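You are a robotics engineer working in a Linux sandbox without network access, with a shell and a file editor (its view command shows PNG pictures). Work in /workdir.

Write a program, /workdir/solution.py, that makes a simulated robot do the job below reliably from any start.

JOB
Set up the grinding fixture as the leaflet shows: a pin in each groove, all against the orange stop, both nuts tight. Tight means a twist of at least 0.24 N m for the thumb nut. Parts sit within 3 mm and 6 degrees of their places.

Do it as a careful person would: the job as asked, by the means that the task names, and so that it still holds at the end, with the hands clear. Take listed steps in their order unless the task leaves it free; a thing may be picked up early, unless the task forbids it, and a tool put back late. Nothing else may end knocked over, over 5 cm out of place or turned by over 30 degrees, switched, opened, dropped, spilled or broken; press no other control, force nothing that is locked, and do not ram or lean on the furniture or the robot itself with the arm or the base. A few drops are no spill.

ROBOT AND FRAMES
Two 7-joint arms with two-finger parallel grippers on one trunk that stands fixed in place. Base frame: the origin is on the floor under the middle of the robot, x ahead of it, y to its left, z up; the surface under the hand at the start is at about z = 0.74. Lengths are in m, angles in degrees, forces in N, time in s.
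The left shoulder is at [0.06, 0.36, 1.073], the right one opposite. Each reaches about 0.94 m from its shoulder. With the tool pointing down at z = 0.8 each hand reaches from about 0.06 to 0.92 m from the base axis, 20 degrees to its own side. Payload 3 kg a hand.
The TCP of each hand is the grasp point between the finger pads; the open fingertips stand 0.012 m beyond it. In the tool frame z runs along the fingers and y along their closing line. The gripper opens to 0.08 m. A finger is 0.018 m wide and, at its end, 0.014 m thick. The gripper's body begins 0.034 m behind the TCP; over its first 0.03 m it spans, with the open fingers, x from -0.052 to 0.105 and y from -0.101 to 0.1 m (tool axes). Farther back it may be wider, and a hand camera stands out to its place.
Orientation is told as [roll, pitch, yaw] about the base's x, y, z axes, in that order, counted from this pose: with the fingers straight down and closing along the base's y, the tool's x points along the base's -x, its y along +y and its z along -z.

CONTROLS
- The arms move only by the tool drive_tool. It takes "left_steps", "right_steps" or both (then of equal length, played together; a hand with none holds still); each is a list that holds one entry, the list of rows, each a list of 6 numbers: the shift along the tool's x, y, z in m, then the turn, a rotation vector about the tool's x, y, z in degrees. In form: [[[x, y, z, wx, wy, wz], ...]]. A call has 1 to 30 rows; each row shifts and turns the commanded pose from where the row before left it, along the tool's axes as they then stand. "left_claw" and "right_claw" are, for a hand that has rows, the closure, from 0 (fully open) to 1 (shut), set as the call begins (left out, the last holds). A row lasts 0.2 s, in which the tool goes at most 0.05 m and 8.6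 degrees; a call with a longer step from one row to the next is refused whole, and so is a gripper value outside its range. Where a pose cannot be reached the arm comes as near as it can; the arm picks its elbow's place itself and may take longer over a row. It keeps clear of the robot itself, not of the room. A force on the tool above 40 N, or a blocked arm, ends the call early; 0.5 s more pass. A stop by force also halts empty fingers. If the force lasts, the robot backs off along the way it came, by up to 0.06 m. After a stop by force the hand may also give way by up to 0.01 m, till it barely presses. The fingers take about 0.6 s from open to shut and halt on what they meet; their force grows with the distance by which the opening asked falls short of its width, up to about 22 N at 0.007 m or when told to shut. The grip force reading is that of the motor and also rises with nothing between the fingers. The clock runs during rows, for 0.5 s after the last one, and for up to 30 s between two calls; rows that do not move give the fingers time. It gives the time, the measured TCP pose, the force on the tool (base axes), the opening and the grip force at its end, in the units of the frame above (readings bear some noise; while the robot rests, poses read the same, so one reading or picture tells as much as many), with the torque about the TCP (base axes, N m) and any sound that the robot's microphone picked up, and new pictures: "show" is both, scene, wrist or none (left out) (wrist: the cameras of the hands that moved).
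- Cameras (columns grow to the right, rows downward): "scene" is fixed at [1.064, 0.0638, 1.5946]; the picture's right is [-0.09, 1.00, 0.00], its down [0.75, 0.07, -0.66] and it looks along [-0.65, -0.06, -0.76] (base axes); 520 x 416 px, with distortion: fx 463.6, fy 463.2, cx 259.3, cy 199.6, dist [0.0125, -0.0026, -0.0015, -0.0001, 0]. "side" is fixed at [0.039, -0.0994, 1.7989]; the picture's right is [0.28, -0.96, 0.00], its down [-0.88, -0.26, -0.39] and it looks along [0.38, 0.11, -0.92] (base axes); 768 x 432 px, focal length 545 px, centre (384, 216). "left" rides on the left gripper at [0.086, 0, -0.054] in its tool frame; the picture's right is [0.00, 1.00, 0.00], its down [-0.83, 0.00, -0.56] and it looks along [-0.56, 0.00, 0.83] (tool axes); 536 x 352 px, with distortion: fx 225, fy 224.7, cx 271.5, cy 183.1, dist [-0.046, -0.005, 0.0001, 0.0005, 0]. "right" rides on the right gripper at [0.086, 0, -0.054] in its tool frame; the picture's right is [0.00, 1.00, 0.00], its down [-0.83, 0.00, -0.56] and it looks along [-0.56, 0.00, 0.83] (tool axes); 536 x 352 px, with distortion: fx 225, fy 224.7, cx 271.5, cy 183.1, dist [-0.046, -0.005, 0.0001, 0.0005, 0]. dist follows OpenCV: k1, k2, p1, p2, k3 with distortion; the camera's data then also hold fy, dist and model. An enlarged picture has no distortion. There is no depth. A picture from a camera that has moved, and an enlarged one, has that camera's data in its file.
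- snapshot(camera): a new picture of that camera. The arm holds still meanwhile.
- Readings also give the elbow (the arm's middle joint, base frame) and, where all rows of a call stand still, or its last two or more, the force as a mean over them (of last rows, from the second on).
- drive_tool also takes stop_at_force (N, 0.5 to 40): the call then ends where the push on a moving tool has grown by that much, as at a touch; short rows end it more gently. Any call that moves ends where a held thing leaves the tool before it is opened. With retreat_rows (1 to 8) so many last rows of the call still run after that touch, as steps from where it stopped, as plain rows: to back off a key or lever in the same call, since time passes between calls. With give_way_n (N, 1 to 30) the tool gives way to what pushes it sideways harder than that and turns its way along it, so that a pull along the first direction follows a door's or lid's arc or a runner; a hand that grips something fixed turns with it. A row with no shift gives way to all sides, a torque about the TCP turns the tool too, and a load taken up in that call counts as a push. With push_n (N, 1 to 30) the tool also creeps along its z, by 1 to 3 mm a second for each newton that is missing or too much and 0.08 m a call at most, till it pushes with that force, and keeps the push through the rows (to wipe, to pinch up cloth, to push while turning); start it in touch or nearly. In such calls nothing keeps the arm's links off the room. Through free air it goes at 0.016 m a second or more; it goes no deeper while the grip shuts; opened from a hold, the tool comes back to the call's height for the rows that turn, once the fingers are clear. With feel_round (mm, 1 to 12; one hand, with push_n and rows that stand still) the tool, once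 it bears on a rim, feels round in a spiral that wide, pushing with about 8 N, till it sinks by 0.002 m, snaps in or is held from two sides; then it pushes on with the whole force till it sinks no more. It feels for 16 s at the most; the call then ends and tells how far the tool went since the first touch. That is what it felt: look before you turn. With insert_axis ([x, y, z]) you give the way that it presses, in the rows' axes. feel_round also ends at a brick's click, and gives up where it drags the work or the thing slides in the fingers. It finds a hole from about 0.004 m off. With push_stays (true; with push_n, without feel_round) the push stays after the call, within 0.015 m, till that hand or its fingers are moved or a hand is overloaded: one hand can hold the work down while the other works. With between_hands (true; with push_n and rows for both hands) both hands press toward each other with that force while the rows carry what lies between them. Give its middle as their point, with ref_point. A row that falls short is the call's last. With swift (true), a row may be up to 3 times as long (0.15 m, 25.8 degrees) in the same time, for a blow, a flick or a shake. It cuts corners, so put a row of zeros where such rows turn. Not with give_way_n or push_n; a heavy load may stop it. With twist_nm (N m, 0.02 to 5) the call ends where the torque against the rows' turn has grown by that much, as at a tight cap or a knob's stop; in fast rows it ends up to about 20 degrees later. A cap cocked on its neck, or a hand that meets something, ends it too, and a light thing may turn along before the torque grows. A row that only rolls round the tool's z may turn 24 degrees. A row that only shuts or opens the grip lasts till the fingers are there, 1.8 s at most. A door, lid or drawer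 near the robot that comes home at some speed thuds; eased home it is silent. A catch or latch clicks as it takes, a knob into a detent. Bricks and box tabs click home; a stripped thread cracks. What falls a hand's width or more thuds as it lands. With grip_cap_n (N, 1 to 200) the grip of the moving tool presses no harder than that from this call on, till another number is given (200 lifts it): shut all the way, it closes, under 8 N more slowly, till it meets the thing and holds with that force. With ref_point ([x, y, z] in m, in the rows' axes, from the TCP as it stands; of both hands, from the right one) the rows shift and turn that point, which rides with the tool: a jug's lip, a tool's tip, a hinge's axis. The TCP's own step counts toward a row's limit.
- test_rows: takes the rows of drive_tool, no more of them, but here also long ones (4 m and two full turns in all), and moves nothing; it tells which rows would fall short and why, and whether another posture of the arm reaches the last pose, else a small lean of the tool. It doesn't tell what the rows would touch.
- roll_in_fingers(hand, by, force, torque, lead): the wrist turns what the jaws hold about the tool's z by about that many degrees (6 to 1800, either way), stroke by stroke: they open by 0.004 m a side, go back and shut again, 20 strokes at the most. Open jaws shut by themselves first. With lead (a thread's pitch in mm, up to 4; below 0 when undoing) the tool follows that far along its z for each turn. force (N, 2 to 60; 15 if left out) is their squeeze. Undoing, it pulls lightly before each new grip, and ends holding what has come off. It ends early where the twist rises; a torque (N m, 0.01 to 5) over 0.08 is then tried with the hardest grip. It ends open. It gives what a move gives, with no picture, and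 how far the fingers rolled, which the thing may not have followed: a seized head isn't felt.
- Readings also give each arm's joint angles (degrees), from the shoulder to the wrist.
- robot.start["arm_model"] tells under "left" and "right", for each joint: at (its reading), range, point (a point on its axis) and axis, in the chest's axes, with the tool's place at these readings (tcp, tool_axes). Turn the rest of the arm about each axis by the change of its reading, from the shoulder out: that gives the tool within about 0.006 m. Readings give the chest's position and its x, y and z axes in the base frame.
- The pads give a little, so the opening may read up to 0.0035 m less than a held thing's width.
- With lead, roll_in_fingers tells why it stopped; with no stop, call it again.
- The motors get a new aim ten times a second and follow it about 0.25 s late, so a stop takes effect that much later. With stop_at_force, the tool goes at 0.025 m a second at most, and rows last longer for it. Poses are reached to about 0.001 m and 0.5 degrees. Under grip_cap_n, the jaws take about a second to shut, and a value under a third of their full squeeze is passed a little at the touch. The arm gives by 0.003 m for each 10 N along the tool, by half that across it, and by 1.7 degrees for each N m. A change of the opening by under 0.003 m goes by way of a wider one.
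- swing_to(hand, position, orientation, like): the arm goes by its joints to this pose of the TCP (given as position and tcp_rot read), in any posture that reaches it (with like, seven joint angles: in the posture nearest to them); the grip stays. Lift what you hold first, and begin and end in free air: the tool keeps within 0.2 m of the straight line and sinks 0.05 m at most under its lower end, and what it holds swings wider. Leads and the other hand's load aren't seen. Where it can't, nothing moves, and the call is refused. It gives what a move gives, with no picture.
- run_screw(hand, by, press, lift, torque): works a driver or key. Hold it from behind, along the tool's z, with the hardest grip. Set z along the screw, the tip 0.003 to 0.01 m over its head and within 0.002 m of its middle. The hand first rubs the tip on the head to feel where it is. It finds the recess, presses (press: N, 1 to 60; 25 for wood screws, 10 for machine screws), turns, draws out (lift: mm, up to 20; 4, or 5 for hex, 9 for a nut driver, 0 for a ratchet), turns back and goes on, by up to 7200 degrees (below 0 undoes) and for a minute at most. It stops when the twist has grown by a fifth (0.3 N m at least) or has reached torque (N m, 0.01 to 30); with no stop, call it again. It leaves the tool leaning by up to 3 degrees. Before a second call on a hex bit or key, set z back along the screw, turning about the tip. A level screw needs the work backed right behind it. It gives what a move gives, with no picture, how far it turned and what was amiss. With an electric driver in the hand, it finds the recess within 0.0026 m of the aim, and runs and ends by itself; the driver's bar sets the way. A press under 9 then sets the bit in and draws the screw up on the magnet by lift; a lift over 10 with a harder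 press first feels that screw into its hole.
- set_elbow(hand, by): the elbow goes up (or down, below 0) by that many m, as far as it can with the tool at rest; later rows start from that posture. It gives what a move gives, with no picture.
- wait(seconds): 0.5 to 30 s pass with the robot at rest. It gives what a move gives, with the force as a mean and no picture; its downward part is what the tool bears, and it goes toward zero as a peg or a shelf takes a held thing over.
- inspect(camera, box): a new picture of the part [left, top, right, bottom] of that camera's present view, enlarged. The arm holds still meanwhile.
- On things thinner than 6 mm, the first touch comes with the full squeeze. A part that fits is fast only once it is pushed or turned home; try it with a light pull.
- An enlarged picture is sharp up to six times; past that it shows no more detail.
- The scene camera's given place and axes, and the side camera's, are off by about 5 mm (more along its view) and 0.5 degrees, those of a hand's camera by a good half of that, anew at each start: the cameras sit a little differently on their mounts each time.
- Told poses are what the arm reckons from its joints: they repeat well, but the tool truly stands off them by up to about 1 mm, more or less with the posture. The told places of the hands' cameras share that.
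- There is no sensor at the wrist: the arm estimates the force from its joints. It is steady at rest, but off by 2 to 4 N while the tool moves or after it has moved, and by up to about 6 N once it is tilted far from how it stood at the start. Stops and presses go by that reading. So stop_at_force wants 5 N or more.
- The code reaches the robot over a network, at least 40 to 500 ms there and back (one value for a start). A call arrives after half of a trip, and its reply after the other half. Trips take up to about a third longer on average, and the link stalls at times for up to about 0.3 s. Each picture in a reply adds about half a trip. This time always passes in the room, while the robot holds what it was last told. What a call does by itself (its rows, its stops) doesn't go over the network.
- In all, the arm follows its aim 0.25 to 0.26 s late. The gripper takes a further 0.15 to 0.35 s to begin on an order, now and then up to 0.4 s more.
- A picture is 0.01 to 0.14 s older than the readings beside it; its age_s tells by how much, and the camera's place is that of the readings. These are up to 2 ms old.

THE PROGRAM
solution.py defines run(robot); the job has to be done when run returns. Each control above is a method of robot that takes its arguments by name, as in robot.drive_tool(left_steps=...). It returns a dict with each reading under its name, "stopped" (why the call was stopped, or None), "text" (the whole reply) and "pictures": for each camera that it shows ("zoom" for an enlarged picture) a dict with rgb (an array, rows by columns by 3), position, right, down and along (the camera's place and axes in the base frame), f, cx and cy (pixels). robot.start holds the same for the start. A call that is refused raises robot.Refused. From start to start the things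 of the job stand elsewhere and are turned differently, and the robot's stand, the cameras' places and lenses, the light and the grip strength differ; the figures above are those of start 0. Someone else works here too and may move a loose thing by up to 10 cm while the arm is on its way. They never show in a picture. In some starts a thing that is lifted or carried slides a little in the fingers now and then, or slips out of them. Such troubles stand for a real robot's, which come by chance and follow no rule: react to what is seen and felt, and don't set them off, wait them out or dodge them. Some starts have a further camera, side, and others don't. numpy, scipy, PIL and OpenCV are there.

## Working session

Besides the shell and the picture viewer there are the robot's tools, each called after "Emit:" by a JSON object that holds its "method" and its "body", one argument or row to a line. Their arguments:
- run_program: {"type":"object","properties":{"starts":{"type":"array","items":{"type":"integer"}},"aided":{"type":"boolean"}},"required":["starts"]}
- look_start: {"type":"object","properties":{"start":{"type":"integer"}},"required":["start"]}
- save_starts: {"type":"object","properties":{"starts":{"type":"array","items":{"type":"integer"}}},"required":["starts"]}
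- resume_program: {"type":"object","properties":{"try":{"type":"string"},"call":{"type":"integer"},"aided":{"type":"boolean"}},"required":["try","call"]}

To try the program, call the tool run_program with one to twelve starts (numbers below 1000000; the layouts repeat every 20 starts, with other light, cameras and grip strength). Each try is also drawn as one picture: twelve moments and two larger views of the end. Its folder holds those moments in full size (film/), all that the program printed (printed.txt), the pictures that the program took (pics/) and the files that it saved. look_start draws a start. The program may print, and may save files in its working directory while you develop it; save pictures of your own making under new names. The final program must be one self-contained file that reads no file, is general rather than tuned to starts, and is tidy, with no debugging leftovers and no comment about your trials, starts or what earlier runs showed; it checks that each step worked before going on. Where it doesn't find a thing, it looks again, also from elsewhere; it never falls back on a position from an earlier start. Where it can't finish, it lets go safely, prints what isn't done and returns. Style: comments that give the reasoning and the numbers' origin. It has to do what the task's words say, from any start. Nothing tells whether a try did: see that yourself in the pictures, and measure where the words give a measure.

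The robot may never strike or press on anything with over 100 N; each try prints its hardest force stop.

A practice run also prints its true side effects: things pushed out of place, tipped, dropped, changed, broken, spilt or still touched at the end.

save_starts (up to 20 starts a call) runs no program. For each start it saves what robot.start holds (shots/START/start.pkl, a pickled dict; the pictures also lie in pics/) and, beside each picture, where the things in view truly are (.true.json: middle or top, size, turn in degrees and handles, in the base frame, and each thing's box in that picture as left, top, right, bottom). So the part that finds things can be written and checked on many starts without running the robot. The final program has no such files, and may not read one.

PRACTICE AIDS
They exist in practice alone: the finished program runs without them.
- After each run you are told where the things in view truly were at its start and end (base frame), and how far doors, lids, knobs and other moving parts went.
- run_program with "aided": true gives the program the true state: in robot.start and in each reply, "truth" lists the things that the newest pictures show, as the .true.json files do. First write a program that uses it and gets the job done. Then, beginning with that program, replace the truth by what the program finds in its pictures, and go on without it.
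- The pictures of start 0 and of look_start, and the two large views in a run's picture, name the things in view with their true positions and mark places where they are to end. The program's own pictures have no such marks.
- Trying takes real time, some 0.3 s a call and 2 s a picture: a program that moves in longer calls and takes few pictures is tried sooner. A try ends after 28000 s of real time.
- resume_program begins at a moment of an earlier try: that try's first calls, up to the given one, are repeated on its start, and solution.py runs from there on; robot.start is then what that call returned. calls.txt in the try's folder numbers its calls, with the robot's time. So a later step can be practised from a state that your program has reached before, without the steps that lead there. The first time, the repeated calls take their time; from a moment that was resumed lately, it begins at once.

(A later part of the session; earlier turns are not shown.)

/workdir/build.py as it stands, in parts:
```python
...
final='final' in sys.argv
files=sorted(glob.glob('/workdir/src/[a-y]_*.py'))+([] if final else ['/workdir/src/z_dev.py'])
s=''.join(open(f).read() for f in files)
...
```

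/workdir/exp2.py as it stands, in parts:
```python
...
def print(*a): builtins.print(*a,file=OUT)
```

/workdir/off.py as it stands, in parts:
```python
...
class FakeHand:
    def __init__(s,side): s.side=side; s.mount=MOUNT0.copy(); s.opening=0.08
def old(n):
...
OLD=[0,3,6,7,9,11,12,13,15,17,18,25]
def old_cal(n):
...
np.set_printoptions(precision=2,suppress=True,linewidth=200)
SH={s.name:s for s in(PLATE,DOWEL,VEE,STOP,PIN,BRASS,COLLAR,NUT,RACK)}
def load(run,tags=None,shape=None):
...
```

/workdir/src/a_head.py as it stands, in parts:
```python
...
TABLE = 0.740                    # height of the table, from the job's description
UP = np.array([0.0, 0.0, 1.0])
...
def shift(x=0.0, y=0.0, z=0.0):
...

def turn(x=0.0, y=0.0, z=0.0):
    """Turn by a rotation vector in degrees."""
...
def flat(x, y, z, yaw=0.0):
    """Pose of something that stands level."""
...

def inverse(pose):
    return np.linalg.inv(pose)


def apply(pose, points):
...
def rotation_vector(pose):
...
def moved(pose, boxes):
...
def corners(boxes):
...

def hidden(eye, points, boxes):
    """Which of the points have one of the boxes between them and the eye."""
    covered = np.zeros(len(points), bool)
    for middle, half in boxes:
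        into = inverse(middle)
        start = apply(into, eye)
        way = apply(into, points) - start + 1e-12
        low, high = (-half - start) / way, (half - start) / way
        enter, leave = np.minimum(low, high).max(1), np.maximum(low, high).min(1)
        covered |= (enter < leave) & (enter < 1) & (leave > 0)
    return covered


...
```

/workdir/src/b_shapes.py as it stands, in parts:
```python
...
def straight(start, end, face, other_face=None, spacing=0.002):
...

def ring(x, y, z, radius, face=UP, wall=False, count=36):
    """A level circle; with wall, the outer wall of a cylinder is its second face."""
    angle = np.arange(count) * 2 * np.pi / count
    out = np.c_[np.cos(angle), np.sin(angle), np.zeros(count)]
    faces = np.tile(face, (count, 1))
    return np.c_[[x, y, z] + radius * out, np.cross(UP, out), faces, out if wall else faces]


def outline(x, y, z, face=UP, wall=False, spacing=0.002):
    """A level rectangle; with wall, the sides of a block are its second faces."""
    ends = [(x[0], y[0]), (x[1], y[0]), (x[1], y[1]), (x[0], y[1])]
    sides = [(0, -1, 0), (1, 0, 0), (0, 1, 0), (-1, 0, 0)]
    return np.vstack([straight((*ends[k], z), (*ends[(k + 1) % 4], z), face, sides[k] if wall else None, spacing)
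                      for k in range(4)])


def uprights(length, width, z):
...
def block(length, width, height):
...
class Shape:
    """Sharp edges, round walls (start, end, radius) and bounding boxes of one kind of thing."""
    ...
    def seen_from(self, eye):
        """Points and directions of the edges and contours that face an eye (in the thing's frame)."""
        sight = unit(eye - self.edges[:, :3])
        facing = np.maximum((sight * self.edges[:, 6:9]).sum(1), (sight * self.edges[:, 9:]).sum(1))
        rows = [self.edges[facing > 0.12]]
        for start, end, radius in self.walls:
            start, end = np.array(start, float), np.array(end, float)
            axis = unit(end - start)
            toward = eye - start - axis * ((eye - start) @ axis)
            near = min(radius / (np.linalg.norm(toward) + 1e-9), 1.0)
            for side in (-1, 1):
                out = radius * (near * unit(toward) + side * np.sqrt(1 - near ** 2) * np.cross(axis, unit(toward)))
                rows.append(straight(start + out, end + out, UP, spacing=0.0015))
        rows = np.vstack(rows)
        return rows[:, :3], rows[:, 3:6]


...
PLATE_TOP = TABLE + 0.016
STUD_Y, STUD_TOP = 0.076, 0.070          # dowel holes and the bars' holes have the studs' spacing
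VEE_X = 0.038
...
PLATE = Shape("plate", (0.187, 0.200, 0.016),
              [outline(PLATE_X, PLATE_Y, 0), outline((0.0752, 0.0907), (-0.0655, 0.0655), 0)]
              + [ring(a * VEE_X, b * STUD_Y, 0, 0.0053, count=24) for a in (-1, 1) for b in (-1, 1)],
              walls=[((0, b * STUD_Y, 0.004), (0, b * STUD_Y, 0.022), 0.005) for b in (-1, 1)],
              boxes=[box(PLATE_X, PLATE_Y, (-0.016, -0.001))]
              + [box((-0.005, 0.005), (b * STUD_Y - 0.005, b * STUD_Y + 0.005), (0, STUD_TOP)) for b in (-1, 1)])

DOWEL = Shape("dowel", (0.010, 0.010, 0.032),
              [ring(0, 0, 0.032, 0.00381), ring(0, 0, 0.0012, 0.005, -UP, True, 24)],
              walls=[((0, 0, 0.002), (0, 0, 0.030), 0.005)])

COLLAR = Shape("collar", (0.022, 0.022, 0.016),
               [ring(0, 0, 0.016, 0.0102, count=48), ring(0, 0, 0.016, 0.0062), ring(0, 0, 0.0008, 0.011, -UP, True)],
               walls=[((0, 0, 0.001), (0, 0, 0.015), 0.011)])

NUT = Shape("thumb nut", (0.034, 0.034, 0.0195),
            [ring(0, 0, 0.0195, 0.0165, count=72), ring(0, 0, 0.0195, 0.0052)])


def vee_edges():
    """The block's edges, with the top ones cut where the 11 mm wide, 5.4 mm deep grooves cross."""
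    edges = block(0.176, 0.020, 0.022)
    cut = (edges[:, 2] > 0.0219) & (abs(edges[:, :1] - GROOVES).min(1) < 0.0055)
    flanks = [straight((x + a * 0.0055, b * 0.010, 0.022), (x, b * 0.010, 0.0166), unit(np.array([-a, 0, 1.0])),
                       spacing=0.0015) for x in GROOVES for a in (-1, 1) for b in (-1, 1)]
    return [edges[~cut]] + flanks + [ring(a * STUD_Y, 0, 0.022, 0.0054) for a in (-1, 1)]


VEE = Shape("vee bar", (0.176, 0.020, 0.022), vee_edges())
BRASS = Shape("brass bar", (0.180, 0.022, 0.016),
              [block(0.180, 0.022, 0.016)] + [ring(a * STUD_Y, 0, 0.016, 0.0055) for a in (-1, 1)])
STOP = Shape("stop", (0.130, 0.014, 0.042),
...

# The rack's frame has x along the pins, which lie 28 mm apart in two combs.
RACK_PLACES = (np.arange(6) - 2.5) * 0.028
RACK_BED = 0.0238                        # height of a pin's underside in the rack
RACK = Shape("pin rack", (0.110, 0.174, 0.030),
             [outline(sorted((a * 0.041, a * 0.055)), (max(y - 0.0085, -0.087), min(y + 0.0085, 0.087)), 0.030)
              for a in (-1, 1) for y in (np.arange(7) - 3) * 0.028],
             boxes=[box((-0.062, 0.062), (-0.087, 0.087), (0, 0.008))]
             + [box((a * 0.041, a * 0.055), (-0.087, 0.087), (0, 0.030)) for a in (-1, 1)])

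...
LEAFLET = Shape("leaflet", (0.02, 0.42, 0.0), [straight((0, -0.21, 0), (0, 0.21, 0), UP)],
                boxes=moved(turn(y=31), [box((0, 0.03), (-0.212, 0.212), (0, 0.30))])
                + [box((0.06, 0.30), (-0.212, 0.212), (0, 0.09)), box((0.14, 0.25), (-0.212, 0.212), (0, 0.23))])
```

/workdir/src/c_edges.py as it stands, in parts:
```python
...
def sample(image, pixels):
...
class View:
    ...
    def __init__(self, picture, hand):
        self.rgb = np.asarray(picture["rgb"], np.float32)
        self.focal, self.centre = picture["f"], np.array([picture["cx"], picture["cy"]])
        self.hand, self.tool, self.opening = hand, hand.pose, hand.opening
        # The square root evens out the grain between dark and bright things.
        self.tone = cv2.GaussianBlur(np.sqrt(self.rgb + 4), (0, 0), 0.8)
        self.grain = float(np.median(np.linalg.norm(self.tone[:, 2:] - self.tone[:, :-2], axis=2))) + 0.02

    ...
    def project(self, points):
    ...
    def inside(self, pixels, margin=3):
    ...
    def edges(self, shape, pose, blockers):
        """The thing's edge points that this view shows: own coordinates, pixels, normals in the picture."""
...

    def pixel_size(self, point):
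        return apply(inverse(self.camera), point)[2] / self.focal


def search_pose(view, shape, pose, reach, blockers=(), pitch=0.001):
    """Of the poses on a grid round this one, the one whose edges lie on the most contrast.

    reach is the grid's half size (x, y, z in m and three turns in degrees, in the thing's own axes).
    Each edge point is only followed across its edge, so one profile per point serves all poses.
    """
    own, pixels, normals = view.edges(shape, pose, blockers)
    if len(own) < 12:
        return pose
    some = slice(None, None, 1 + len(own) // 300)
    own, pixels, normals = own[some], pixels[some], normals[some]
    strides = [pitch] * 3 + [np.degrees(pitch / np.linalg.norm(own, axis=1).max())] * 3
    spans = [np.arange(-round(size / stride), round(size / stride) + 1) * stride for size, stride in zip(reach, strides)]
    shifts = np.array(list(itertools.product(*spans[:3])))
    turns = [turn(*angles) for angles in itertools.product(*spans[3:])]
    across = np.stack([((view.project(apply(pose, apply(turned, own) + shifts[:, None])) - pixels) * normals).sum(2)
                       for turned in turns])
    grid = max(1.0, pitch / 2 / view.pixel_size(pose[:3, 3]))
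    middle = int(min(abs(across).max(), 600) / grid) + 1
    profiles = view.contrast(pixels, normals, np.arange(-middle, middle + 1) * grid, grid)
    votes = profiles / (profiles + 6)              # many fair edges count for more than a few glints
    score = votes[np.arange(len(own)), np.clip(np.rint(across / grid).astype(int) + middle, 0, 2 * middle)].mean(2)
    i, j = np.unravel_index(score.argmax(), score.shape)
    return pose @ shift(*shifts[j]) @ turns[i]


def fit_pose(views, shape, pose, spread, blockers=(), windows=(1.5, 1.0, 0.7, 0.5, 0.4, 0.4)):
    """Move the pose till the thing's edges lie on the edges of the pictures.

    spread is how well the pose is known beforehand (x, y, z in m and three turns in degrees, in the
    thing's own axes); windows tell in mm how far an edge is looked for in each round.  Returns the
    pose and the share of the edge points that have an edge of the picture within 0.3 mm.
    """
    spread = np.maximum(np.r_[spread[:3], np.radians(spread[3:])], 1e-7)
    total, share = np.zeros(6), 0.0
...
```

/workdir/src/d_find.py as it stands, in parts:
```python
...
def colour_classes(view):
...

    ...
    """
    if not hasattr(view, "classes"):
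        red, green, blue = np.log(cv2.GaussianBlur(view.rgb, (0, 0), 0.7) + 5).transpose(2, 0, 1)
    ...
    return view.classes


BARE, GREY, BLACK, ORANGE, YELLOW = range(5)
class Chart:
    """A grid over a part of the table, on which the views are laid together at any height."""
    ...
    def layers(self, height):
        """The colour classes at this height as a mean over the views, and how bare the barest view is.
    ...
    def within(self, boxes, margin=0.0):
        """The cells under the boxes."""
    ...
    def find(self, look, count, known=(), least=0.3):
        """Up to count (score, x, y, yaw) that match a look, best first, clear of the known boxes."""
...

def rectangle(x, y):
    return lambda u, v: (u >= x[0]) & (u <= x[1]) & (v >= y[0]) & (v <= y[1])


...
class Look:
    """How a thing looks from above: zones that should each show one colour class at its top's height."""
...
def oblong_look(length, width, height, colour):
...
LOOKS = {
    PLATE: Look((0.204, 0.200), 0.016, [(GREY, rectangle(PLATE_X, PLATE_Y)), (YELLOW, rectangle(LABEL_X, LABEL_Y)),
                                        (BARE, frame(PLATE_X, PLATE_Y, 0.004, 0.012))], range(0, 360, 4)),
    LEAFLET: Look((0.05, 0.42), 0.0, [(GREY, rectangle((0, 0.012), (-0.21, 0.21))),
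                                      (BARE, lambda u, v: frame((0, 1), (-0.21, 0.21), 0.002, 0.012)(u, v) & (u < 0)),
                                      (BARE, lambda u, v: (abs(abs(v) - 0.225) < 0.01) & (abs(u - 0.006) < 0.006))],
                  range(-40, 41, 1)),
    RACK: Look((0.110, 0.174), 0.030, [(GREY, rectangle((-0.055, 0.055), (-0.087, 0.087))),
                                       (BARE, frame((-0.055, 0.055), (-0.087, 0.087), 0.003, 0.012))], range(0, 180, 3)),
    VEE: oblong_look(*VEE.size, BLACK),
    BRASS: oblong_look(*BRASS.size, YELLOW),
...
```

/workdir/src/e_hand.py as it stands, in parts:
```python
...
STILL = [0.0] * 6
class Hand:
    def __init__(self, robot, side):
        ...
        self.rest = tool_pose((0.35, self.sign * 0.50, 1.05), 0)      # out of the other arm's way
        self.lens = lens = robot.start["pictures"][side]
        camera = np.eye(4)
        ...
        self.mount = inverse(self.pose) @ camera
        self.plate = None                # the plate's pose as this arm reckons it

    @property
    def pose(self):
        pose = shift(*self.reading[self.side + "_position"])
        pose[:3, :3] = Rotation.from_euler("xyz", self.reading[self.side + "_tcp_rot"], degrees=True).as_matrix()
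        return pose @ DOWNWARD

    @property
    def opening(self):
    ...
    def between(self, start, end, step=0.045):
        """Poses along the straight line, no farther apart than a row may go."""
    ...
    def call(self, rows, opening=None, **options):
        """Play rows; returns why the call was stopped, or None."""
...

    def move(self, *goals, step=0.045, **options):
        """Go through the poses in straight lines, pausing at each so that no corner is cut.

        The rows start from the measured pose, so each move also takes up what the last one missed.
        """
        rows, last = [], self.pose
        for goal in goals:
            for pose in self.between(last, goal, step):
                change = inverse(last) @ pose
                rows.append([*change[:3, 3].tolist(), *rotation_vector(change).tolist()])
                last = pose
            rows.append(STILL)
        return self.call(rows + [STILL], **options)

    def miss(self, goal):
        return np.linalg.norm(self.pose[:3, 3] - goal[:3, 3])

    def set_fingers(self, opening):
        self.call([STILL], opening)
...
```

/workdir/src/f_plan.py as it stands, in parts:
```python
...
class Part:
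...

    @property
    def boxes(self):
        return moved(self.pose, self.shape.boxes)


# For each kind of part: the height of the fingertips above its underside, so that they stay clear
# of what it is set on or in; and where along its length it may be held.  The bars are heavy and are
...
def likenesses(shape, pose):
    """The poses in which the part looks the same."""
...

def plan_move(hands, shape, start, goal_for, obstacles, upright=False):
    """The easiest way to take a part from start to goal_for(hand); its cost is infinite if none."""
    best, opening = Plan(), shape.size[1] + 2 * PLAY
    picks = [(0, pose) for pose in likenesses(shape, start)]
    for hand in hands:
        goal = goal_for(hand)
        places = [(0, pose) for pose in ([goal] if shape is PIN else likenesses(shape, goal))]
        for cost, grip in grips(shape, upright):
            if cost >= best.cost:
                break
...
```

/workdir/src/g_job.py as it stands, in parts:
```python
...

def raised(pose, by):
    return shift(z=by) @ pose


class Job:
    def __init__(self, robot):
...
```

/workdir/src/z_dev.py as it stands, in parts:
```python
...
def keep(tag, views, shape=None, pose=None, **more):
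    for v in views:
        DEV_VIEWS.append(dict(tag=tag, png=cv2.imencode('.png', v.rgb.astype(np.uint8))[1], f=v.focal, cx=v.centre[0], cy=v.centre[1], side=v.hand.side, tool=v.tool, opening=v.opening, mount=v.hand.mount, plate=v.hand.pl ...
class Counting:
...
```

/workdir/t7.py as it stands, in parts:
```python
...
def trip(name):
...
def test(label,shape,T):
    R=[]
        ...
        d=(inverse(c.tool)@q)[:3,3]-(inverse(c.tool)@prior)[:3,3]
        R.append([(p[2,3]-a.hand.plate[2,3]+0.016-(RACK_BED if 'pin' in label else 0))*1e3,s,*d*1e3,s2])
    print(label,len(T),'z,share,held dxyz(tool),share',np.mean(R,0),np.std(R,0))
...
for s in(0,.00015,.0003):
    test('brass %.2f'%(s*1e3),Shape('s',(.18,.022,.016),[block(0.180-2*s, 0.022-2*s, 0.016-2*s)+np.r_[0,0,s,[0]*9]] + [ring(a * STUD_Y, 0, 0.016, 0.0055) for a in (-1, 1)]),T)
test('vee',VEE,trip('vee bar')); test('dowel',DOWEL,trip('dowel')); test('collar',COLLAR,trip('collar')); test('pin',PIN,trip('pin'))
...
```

```bash
cd /workdir; python3 - <<'E'
s=open('src/a_head.py').read()
s=s.replace('''def hidden(eye, points, boxes):
    """Which of the points have one of the boxes between them and the eye."""
    covered = np.zeros(len(points), bool)
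    for middle, half in boxes:
        into = inverse(middle)
        start = apply(into, eye)
        way = apply(into, points) - start + 1e-12
        low, high = (-half - start) / way, (half - start) / way
        enter, leave = np.minimum(low, high).max(1), np.maximum(low, high).min(1)
        covered |= (enter < leave) & (enter < 1) & (leave > 0)
    return covered
''','''def entering(starts, ends, middle, half):
    """At what share of its way each line enters the box; infinite if it does not."""
    into = inverse(middle)
    starts = apply(into, starts)
    way = apply(into, ends) - starts + 1e-12
    low, high = (-half - starts) / way, (half - starts) / way
    enter, leave = np.minimum(low, high).max(-1), np.maximum(low, high).min(-1)
    return np.where((enter < leave) & (leave > 0), enter, np.inf)


def hidden(eye, points, boxes):
    """Which of the points have one of the boxes between them and the eye."""
    return np.any([entering(eye, points, *each) < 1 for each in boxes], 0)


def surface(boxes, spacing=0.011):
    """Points all over the faces of the boxes."""
    points = []
    for middle, half in boxes:
        grid = np.array(list(itertools.product(*(np.linspace(-1, 1, int(2 * h / spacing) + 2) for h in half))))
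        points.append(apply(middle, grid[abs(grid).max(1) == 1] * half))
    return np.vstack(points)


class Relief:
    """The heights of the things on the table, each widened by a margin, on a 4 mm grid."""
    CELL, CORNER, SIZE = 0.004, np.array([-0.1, -0.9]), (360, 450)

    def __init__(self, boxes, margin):
        self.heights = np.full(self.SIZE, TABLE)
        for middle, half in boxes:
            half = half + margin * (1 - abs(middle[2, :3]))
            cells = self.cells(corners([(middle, half)]))
            i, j = np.mgrid[cells[0].min():cells[0].max() + 1, cells[1].min():cells[1].max() + 1]
            floor = np.dstack([np.dstack([i, j]) * self.CELL + self.CORNER, np.full(i.shape, TABLE)])
            self.heights[i, j] = np.maximum(self.heights[i, j], TABLE + 1 - entering(floor + UP, floor, middle, half))

    def cells(self, points):
        cells = np.clip(np.rint((points[..., :2] - self.CORNER) / self.CELL).astype(int), 0, np.array(self.SIZE) - 1)
        return cells[..., 0], cells[..., 1]

    def under(self, points):
        return self.heights[self.cells(points)]

    def lift(self, points):
        """By how much a set of points has to rise to lie on top of all things."""
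        return (self.under(points) - points[..., 2]).max(-1)
''')
s=s.replace('''def inverse(pose):''','''def raised(pose, by):
    return shift(z=by) @ pose


def inverse(pose):''')
open('src/a_head.py','w').write(s)

s=open('src/b_shapes.py').read()
a=s.index('def ring('); b=s.index('def outline')
s=s[:a]+'''def ring(z, radius, slopes=(0, 0), centre=(0, 0), count=36):
    """A level circle between two faces whose normals lean outward from the vertical by the slopes."""
    angle = np.arange(count) * 2 * np.pi / count
    out = np.c_[np.cos(angle), np.sin(angle), np.zeros(count)]
    faces = [np.cos(slope) * UP + np.sin(slope) * out for slope in np.radians(slopes)]
    return np.c_[[*centre, z] + radius * out, np.cross(UP, out), faces[0], faces[1]]


def carried(pose, edges):
    return np.c_[apply(pose, edges[:, :3]), (edges[:, 3:].reshape(-1, 3) @ pose[:3, :3].T).reshape(-1, 9)]


'''+s[b:]
s=s.replace("ring(a * VEE_X, b * STUD_Y, 0, 0.0053, count=24)","ring(0, 0.0053, centre=(a * VEE_X, b * STUD_Y), count=24)")
a=s.index('DOWEL = '); b=s.index('def vee_edges')
s=s[:a]+'''DOWEL = Shape("dowel", (0.010, 0.010, 0.032),
              [ring(0.032, 0.0038, (0, 45)), ring(0.0308, 0.005, (45, 90)),
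               ring(0.0012, 0.005, (90, 135)), ring(0, 0.0038, (135, 180))],
              walls=[((0, 0, 0.002), (0, 0, 0.030), 0.005)])

COLLAR = Shape("collar", (0.022, 0.022, 0.016),
               [ring(0.016, 0.0102, (0, 45)), ring(0.0152, 0.011, (45, 90)), ring(0.016, 0.0062),
                ring(0.015, 0.0052, (-45, -45)), ring(0.0008, 0.011, (90, 135)), ring(0, 0.0102, (135, 180)),
                ring(0, 0.0062, (180, 180))],
               walls=[((0, 0, 0.001), (0, 0, 0.015), 0.011)])

# The knurled head is 12 mm high and stands on a boss; its radius here is the knurls' mean.
NUT = Shape("thumb nut", (0.034, 0.034, 0.020),
            [ring(0.020, 0.0166, (0, 90), count=60), ring(0.020, 0.0052), ring(0.008, 0.0166, (90, 180), count=48)])


'''+s[b:]
s=s.replace("ring(a * STUD_Y, 0, 0.022, 0.0054)","ring(0.022, 0.0054, centre=(a * STUD_Y, 0))").replace("ring(a * STUD_Y, 0, 0.016, 0.0055)","ring(0.016, 0.0055, centre=(a * STUD_Y, 0))")
s=s.replace("[block(0.180, 0.022, 0.016)]","[block(0.1798, 0.0218, 0.016)]")
a=s.index('STOP = '); b=s.index('# The rack')
s=s[:a]+'''# The stop's edges are rounded, so they show 0.25 mm inside the block.
STOP = Shape("stop", (0.130, 0.014, 0.042),
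             [outline((-0.06475, 0.06475), (-0.00675, 0.00675), 0.04175, UP, True),
              uprights(0.1295, 0.0135, (0.006, 0.041))])

PIN_RADIUS, PIN_LENGTH = 0.003175, 0.150
PIN = Shape("pin", (PIN_LENGTH, 2 * PIN_RADIUS, 2 * PIN_RADIUS),
            [carried(shift(a * PIN_LENGTH / 2, 0, PIN_RADIUS) @ turn(y=90 * a), edge) for a in (-1, 1)
             for edge in (ring(0, 0.00255, (0, 45), count=30), ring(-0.0006, PIN_RADIUS, (45, 90), count=30))],
            walls=[((-0.074, 0, PIN_RADIUS), (0.074, 0, PIN_RADIUS), PIN_RADIUS)])

HOLDER = Shape("dowel holder", (0.164, 0.040, 0.024), [block(0.164, 0.040, 0.024)])

'''+s[b:]
s=s.replace("(0.110, 0.174, 0.030)","(0.110, 0.174, 0.028)").replace("min(y + 0.0085, 0.087)), 0.030)","min(y + 0.0085, 0.087)), 0.028)").replace("(-0.087, 0.087), (0, 0.030))","(-0.087, 0.087), (0, 0.028))")
s=s.replace("rows.append(straight(start + out, end + out, UP, spacing=0.0015))","rows.append(straight(start + out, end + out, UP, spacing=max(0.0015, np.linalg.norm(end - start) / 40)))")
open('src/b_shapes.py','w').write(s)

s=open('src/c_edges.py').read()
a=s.index('def search_pose'); b=s.index('def fit_pose')
s=s[:a]+'''def search_pose(view, shape, pose, reach, blockers=(), pitch=0.001):
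    """Of the poses on a grid round this one, the one whose edges lie on the most contrast.

    reach is the grid's half size (x, y, z in m and three turns in degrees, in the thing's own axes).
    Returns the pose and its score, from 0 to 1.
    """
    own, _, normals = view.edges(shape, pose, blockers)
    if len(own) < 12:
        return pose, 0.0
    some = slice(None, None, 1 + len(own) // 250)
    own, (nx, ny) = own[some], normals[some].T
    strides = [pitch] * 3 + [np.degrees(pitch / np.linalg.norm(own, axis=1).max())] * 3
    spans = [np.arange(-round(size / step), round(size / step) + 1) * step for size, step in zip(reach, strides)]
    shifts = np.array(list(itertools.product(*spans[:3])))
    slopes = view.slopes(max(1, round(0.5 * pitch / view.pixel_size(pose[:3, 3]))))
    best = pose, 0.0
    for angles in itertools.product(*spans[3:]):
        pixels = view.project(apply(pose, apply(turn(*angles), own) + shifts[:, None]))
        square = sample(slopes, pixels) * view.inside(pixels)[..., None]
        contrast = np.sqrt(np.maximum(square[..., 0] * (nx * nx - ny * ny) + square[..., 1] * 2 * nx * ny, 0))
        scores = (contrast / (contrast + 8)).mean(1)     # many fair edges count for more than a few glints
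        if scores.max() > best[1]:
            best = pose @ shift(*shifts[scores.argmax()]) @ turn(*angles), float(scores.max())
    return best


'''+s[b:]
s=s.replace('''    def pixel_size(self''','''    def slopes(self, blur):
        """Squared colour steps at a scale, by doubled direction, so that an edge's sign does not matter."""
        if blur not in self.known_slopes:
            tone = cv2.GaussianBlur(self.tone, (0, 0), blur) * (2.5 * blur / self.grain)
            dy, dx = np.gradient(tone, axis=(0, 1))
            self.known_slopes[blur] = np.dstack([(dx * dx - dy * dy).sum(2), (2 * dx * dy).sum(2)]).astype(np.float32)
        return self.known_slopes[blur]

    def pixel_size(self''')
s=s.replace("self.hand, self.tool, self.opening = hand, hand.pose, hand.opening","self.hand, self.told, self.opening = hand, hand.told, hand.opening\n        self.known_slopes, self.classes = {}, None")
s=s.replace('''    @property
    def camera''','''    @property
    def tool(self):
        return self.hand.frame @ self.told

    @property
    def camera''')
s=s.replace("windows=(1.5, 1.0, 0.7, 0.5, 0.4, 0.4)","windows=(0.9, 0.6, 0.4, 0.3, 0.25, 0.25)")
s=s.replace("return apply(inverse(self.camera), point)[2] / self.focal","return max(apply(inverse(self.camera), point)[2], 0.03) / self.focal")
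open('src/c_edges.py','w').write(s)

s=open('src/d_find.py').read()
s=s.replace('if not hasattr(view, "classes"):','if view.classes is None:')
s=s.replace("RACK: Look((0.110, 0.174), 0.030","RACK: Look((0.110, 0.174), 0.028")
s=s.replace("    VEE: oblong_look","    HOLDER: oblong_look(*HOLDER.size, GREY),\n    VEE: oblong_look")
s=s.replace('''

def rectangle(x, y):''','''
    def table_and_clutter(self, known):
        """The table's outline, and boxes round whatever else stands on it besides the known boxes.

        Where any view sees bare table through a point, nothing is there; that bounds the heights.
        """
        _, barest, seen = self.layers(0.0)
        blob = np.ones((3, 3), np.uint8)
        bare = cv2.morphologyEx((barest > 0.7).astype(np.uint8), cv2.MORPH_OPEN, blob, iterations=3)
        _, labels, stats, _ = cv2.connectedComponentsWithStats(bare)
        hull = cv2.convexHull(cv2.findNonZero((labels == 1 + stats[1:, cv2.CC_STAT_AREA].argmax()).astype(np.uint8)))
        inner = cv2.erode(cv2.fillConvexPoly(np.zeros_like(bare), hull, 1), blob, iterations=3) > 0
        taken = inner & seen & (barest < 0.5) & ~self.within(known, 0.008)
        count, labels = cv2.connectedComponents(cv2.morphologyEx(taken.astype(np.uint8), cv2.MORPH_OPEN, blob))
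        levels = np.arange(0.02, 0.11, 0.02)
        solid = np.cumprod([self.layers(level)[1] < 0.5 for level in levels], 0)
        clutter = []
        for cells in (labels == label for label in range(1, count)):
            height = 0.02 + 0.02 * sum(level[cells].mean() > 0.15 for level in solid)
            (x, y), (length, width), yaw = cv2.minAreaRect(self.xy[cells].astype(np.float32))
            clutter.append((flat(x, y, TABLE + height / 2, yaw), np.array([length, width, height]) / 2 + 0.002))
        return self.xy[hull[:, 0, 1], hull[:, 0, 0]].astype(np.float32), clutter


def rectangle(x, y):''')
open('src/d_find.py','w').write(s)

s=open('src/e_hand.py').read()
s=s.replace('''        self.lens = lens''','''        self.frame = np.eye(4)           # corrects this arm's reckoning so that both agree on the plate
        self.lens = lens''').replace("        self.plate = None                # the plate's pose as this arm reckons it\n","")
s=s.replace('''    def pose(self):
        pose = shift(''','''    def pose(self):
        return self.frame @ self.told

    @property
    def told(self):
        pose = shift(''')
a=s.index('    def move('); b=s.index('    def miss(')
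s=s[:a]+'''    def move(self, *goals, step=0.045, **options):
        """Go through the poses in straight lines; returns why that was stopped, or None.

        The rows start from the measured pose, so each move also takes up what the last one missed.
        The arm moves in whole steps of 1 mm and 0.5 degrees: asking for less would make it hunt.
        """
        rows, last = [], self.pose
        turning = rotation_vector(goals[-1] @ inverse(last))
        end = goals[-1].copy() if np.linalg.norm(turning) > 3 else turn(*np.round(turning * 2) / 2) @ last
        end[:3, 3] = last[:3, 3] + np.round(goals[-1][:3, 3] - last[:3, 3], 3)
        for goal in (*goals[:-1], end):
            for pose in self.between(last, goal, step):
                change = inverse(last) @ pose
                rows.append([*change[:3, 3].tolist(), *rotation_vector(change).tolist()])
                last = pose
        return self.call(rows + [STILL] * 2, **options)

'''+s[b:]
open('src/e_hand.py','w').write(s)

s=open('src/f_plan.py').read()
s=s.replace('''def plan_move(hands, shape, start, goal_for, obstacles, upright=False):
    """The easiest way to take a part from start to goal_for(hand); its cost is infinite if none."""''','''def plan_move(hands, shape, start, goal, obstacles, upright=False):
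    """The easiest way to take a part from start to goal; its cost is infinite if there is none."""''')
s=s.replace('''    for hand in hands:
        goal = goal_for(hand)
        places = [(0, pose) for pose in ([goal] if shape is PIN else likenesses(shape, goal))]
''','''    places = [(0, pose) for pose in ([goal] if shape is PIN else likenesses(shape, goal))]
    for hand in hands:
''')
open('src/f_plan.py','w').write(s)
s=open('src/z_dev.py').read()
s=s.replace("plate=v.hand.plate,","plate=None,")
open('src/z_dev.py','w').write(s)
s=open('off.py').read()
s=s.replace("s.opening=0.08","s.opening=0.08; s.frame=np.eye(4)\n    told=property(lambda s:s.pose)").replace("NUT,RACK)}","NUT,RACK,HOLDER)}")
open('off.py','w').write(s)
E
cat > t8.py <<'E'
from off import *
import time
for n in OLD[:6]:
    d,H,V=old_cal(n); vs=[v for v in V if v.tag=='survey']
    coarse=Chart(vs,(0.2,1.05),(-0.65,0.65),0.003); known=[]
    for shape,cnt in((PLATE,1),(LEAFLET,1),(RACK,1),(HOLDER,1),(BRASS,1),(STOP,1),(VEE,2)):
        for s,x,y,yaw in coarse.find(LOOKS[shape],cnt,known,0.5):
            pose=flat(x,y,PLATE_TOP if shape is PLATE else TABLE,yaw); known+=moved(pose,shape.boxes)
            if shape is HOLDER:
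                good=[v for v in vs if len(v.edges(shape,pose,())[0])>200]
                v=min(good,key=lambda v:v.pixel_size(pose[:3,3])); p,sc=search_pose(v,shape,pose,(.004,.004,0,0,0,3))
                top=Shape('h',(.164,.04,.024),[outline((-.082,.082),(-.02,.02),.024)])
                p,sh=fit_pose(good,top,p,(.003,.003,.01,0,0,2),windows=(3,2,2,1,1,1,.5)); print(n,'holder',round(s,2),round(sc,2),round(sh,2),p[:3,3]*1e3)
    t0=time.time(); hull,cl=coarse.table_and_clutter(known)
    print([(tuple(np.round(m[:2,3],2).tolist()),tuple(np.round(2*h*100).astype(int).tolist())) for m,h in cl],hull.min(0),hull.max(0),round(time.time()-t0,1))
E
python3 t8.py; sed -i 's/-a.hand.plate\[2,3\]+0.016/-a.d["plate"][2,3]+0.016/; /^T=trip/,$d' t7.py; cat >> t7.py <<'E'
for sh in(STOP,BRASS,VEE,DOWEL,COLLAR,NUT,PIN): test(sh.name,sh,trip(sh.name))
E
python3 t7.py
```

```text
0 holder 0.92 0.69 0.7 [390.14 261.36 737.99]
[((0.88, 0.45), (16, 16, 12)), ((0.89, -0.44), (6, 13, 12)), ((0.89, -0.37), (4, 8, 12))] [ 0.28 -0.58] [0.95 0.63] 0.8
3 holder 0.94 0.74 0.85 [440.25 212.16 735.96]
[((0.89, 0.4), (16, 10, 12)), ((0.91, -0.49), (5, 4, 12)), ((0.92, -0.4), (1, 2, 12)), ((0.92, -0.47), (2, 1, 12)), ((0.93, -0.42), (1, 1, 12))] [ 0.33 -0.63] [0.95 0.58] 0.8
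6 holder 0.9 0.63 0.82 [589.84 214.19 731.73]
[((0.64, -0.35), (10, 1, 4)), ((0.67, -0.3), (1, 1, 4)), ((0.81, -0.47), (2, 2, 2)), ((0.82, -0.45), (1, 1, 2)), ((0.84, -0.43), (2, 2, 2)), ((0.88, 0.22), (4, 17, 4))] [ 0.48 -0.63] [0.95 0.58] 0.8
7 holder 0.91 0.78 0.95 [589.83 214.79 732.49]
[((0.59, -0.27), (2, 2, 4)), ((0.83, 0.26), (17, 3, 4))] [ 0.48 -0.63] [0.96 0.58] 0.8
9 holder 0.89 0.63 0.94 [490.05 264.73 731.9 ]
[((0.92, 0.45), (6, 15, 12))] [ 0.38 -0.58] [0.96 0.63] 0.8
11 holder 0.9 0.75 0.8 [590.36 164.24 732.48]
[((0.58, -0.19), (1, 1, 4)), ((0.86, -0.45), (1, 4, 2)), ((0.88, 0.18), (1, 1, 2))] [ 0.48 -0.65] [0.95 0.53] 0.8
stop 5 z,share,held dxyz(tool),share [-0.2   0.85  0.25 -0.05 -0.15  0.89] [0.2  0.06 0.49 0.1  1.07 0.02]
brass bar 4 z,share,held dxyz(tool),share [ 0.06  0.91  0.02  0.02 -0.21  0.83] [0.16 0.02 0.13 0.17 0.36 0.02]
vee bar 12 z,share,held dxyz(tool),share [-0.08  0.88 -0.07 -0.    0.51  0.82] [0.18 0.04 0.2  0.16 0.58 0.04]
dowel 24 z,share,held dxyz(tool),share [ 0.54  0.89  0.2   0.07 -0.14  0.95] [0.91 0.07 0.41 0.15 0.38 0.05]
collar 8 z,share,held dxyz(tool),share [ 0.84  0.83  0.77  0.08 -0.4   0.88] [0.55 0.07 0.35 0.12 0.53 0.02]
thumb nut 6 z,share,held dxyz(tool),share [-0.19  0.71 -0.29  0.05  0.04  0.64] [0.3  0.03 0.4  0.08 0.26 0.04]
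pin 30 z,share,held dxyz(tool),share [-1.42  0.62  0.15 -0.03 -0.05  0.78] [1.18 0.1  0.24 0.25 0.29 0.17]
```

```bash
cd /workdir; ls; wc -l src/*; cat build.py; cat src/a_head.py
```

```text
build.py
d1.pkl
data
exp1.py
exp2.py
g1.py
g2.py
g3.py
geo.py
keep_v1.py
lib0.py
mont.py
off.py
pics
runs
shots
solution.py
src
start0
t1.py
t2.py
t3.py
t4.py
t5.py
t6.py
t7.py
t8.py
view
x_nut.py
x_q.py
  181 src/a_head.py
  142 src/b_shapes.py
  157 src/c_edges.py
  172 src/d_find.py
  124 src/e_hand.py
   82 src/f_plan.py
  295 src/g_job.py
   35 src/z_dev.py
 1188 total
import sys,glob,re
final='final' in sys.argv
files=sorted(glob.glob('/workdir/src/[a-y]_*.py'))+([] if final else ['/workdir/src/z_dev.py'])
s=''.join(open(f).read() for f in files)
if final: s=''.join(l for l in s.splitlines(True) if not l.rstrip().endswith('# DEV'))
for a in sys.argv[1:]:
    if a.endswith('.py'): s+='\n'+open(a).read()
compile(s,'s','exec'); open('/workdir/solution.py','w').write(s); print(len(s.splitlines()),'lines')
"""Set up the grinding fixture in the order of the leaflet.

Dowels, vee bars, stop, pins, brass bar, collars, thumb nuts.  Only the two hand cameras are used:
they survey the table, are calibrated on the base plate, and measure each part on the table, in the
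fingers and in its place by fitting its edges.  Lengths are in m, angles in degrees unless said.
"""
import itertools

import cv2
import numpy as np
from scipy.optimize import least_squares
from scipy.spatial.transform import Rotation

TABLE = 0.740                    # height of the table, from the job's description
UP = np.array([0.0, 0.0, 1.0])


class Trouble(Exception):
    """A step did not work out; the message says how."""


# ---------------------------------------------------------------------------------------------
# Poses (4 x 4 matrices) and boxes
# ---------------------------------------------------------------------------------------------

def shift(x=0.0, y=0.0, z=0.0):
    pose = np.eye(4)
    pose[:3, 3] = x, y, z
    return pose


def turn(x=0.0, y=0.0, z=0.0):
    """Turn by a rotation vector in degrees."""
    pose = np.eye(4)
    pose[:3, :3] = Rotation.from_rotvec([x, y, z], degrees=True).as_matrix()
    return pose


def flat(x, y, z, yaw=0.0):
    """Pose of something that stands level."""
    return shift(x, y, z) @ turn(z=yaw)


def raised(pose, by):
    return shift(z=by) @ pose


def inverse(pose):
    return np.linalg.inv(pose)


def apply(pose, points):
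    return np.asarray(points, float) @ pose[:3, :3].T + pose[:3, 3]


def rotation_vector(pose):
    return Rotation.from_matrix(pose[:3, :3]).as_rotvec(degrees=True)


def heading(pose):
    """Direction of the pose's x axis, seen from above."""
    return np.degrees(np.arctan2(pose[1, 0], pose[0, 0]))


def wrap(angle, period=360.0):
    return (angle + period / 2) % period - period / 2


def unit(vectors):
    return vectors / (np.linalg.norm(vectors, axis=-1, keepdims=True) + 1e-12)


DOWNWARD = np.diag([-1.0, 1.0, -1.0, 1.0])       # the tool's axes at roll = pitch = yaw = 0


def tool_pose(position, yaw, lean=0.0):
    """The tool, turned about the vertical and leaning about its closing line."""
    return flat(*position, yaw) @ turn(y=lean) @ DOWNWARD


def box(x, y, z):
    """A box from its three spans, as (pose of the middle, half sizes)."""
    spans = np.array([x, y, z], float)
    return shift(*spans.mean(1)), abs(spans[:, 1] - spans[:, 0]) / 2


def moved(pose, boxes):
    return [(pose @ middle, half) for middle, half in boxes]


def corners(boxes):
    signs = np.array(list(itertools.product((-1, 1), repeat=3)))
    return np.vstack([apply(middle, signs * half) for middle, half in boxes])


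def clearance(first, second):
    """Least gap between two sets of boxes, by their separating axes (never over-estimated)."""
    if not first or not second:
        return 1.0
    (pose_a, half_a), (pose_b, half_b) = (map(np.array, zip(*boxes)) for boxes in (first, second))
    apart = pose_b[None, :, :3, 3] - pose_a[:, None, :3, 3]
    rough = np.linalg.norm(apart, axis=2) - np.add.outer(*(np.linalg.norm(h, axis=1) for h in (half_a, half_b)))
    i, j = np.nonzero(rough < 0.05)                # only near pairs are worth the exact test
    if len(i) == 0:
        return 0.05
    a, b = pose_a[i, :3, :3].transpose(0, 2, 1), pose_b[j, :3, :3].transpose(0, 2, 1)
    axes = unit(np.concatenate([a, b, np.cross(a[:, :, None], b[:, None]).reshape(-1, 9, 3)], 1))
    gaps = abs(axes @ apart[i, j][..., None]) - abs(axes @ a.transpose(0, 2, 1)) @ half_a[i][..., None] \
        - abs(axes @ b.transpose(0, 2, 1)) @ half_b[j][..., None]
    gaps[np.linalg.norm(axes, axis=2) < 0.5] = -1.0      # parallel edges give no axis
    return min(0.05, gaps.max(1).min())


def entering(starts, ends, middle, half):
    """At what share of its way each line enters the box; infinite if it does not."""
    into = inverse(middle)
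    starts = apply(into, starts)
    way = apply(into, ends) - starts + 1e-12
    low, high = (-half - starts) / way, (half - starts) / way
    enter, leave = np.minimum(low, high).max(-1), np.maximum(low, high).min(-1)
    return np.where((enter < leave) & (leave > 0), enter, np.inf)


def hidden(eye, points, boxes):
    """Which of the points have one of the boxes between them and the eye."""
    return np.any([entering(eye, points, *each) < 1 for each in boxes], 0)


def surface(boxes, spacing=0.011):
    """Points all over the faces of the boxes."""
    points = []
    for middle, half in boxes:
        grid = np.array(list(itertools.product(*(np.linspace(-1, 1, int(2 * h / spacing) + 2) for h in half))))
        points.append(apply(middle, grid[abs(grid).max(1) == 1] * half))
    return np.vstack(points)


class Relief:
    """The heights of the things on the table, each widened by a margin, on a 4 mm grid."""
    CELL, CORNER, SIZE = 0.004, np.array([-0.1, -0.9]), (360, 450)

    def __init__(self, boxes, margin):
        self.heights = np.full(self.SIZE, TABLE)
        for middle, half in boxes:
            half = half + margin * (1 - abs(middle[2, :3]))
            cells = self.cells(corners([(middle, half)]))
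            i, j = np.mgrid[cells[0].min():cells[0].max() + 1, cells[1].min():cells[1].max() + 1]
            floor = np.dstack([np.dstack([i, j]) * self.CELL + self.CORNER, np.full(i.shape, TABLE)])
            self.heights[i, j] = np.maximum(self.heights[i, j], TABLE + 1 - entering(floor + UP, floor, middle, half))

    def cells(self, points):
        cells = np.clip(np.rint((points[..., :2] - self.CORNER) / self.CELL).astype(int), 0, np.array(self.SIZE) - 1)
        return cells[..., 0], cells[..., 1]

    def under(self, points):
        return self.heights[self.cells(points)]

    def lift(self, points):
        """By how much a set of points has to rise to lie on top of all things."""
        return (self.under(points) - points[..., 2]).max(-1)


def finger_boxes(opening):
    """The fingers in the tool frame: 14 mm thick at the pads, 26 mm thick farther up."""
    inner = opening / 2
    return [box((-wide, wide), (side * inner, side * (inner + thick)), z)
            for side in (-1, 1)
            for wide, thick, z in ((0.009, 0.0145, (-0.005, 0.012)), (0.010, 0.0205, (-0.013, -0.005)),
                                   (0.0105, 0.026, (-0.034, -0.013)))]


# The rest of the hand in the tool frame: body, connector, camera, wrist with its lug.
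HAND_BODY = [box((-0.021, 0.021), (-0.102, 0.102), (-0.110, -0.034)),
             box((-0.052, -0.020), (-0.017, 0.017), (-0.080, -0.043)),
             box((0.020, 0.108), (-0.015, 0.015), (-0.085, -0.047)),
             box((-0.050, 0.050), (-0.090, 0.090), (-0.160, -0.107)),
             box((-0.060, 0.060), (-0.060, 0.060), (-0.280, -0.160))]


def hand_boxes(tool, opening):
    return moved(tool, finger_boxes(opening) + HAND_BODY)
```

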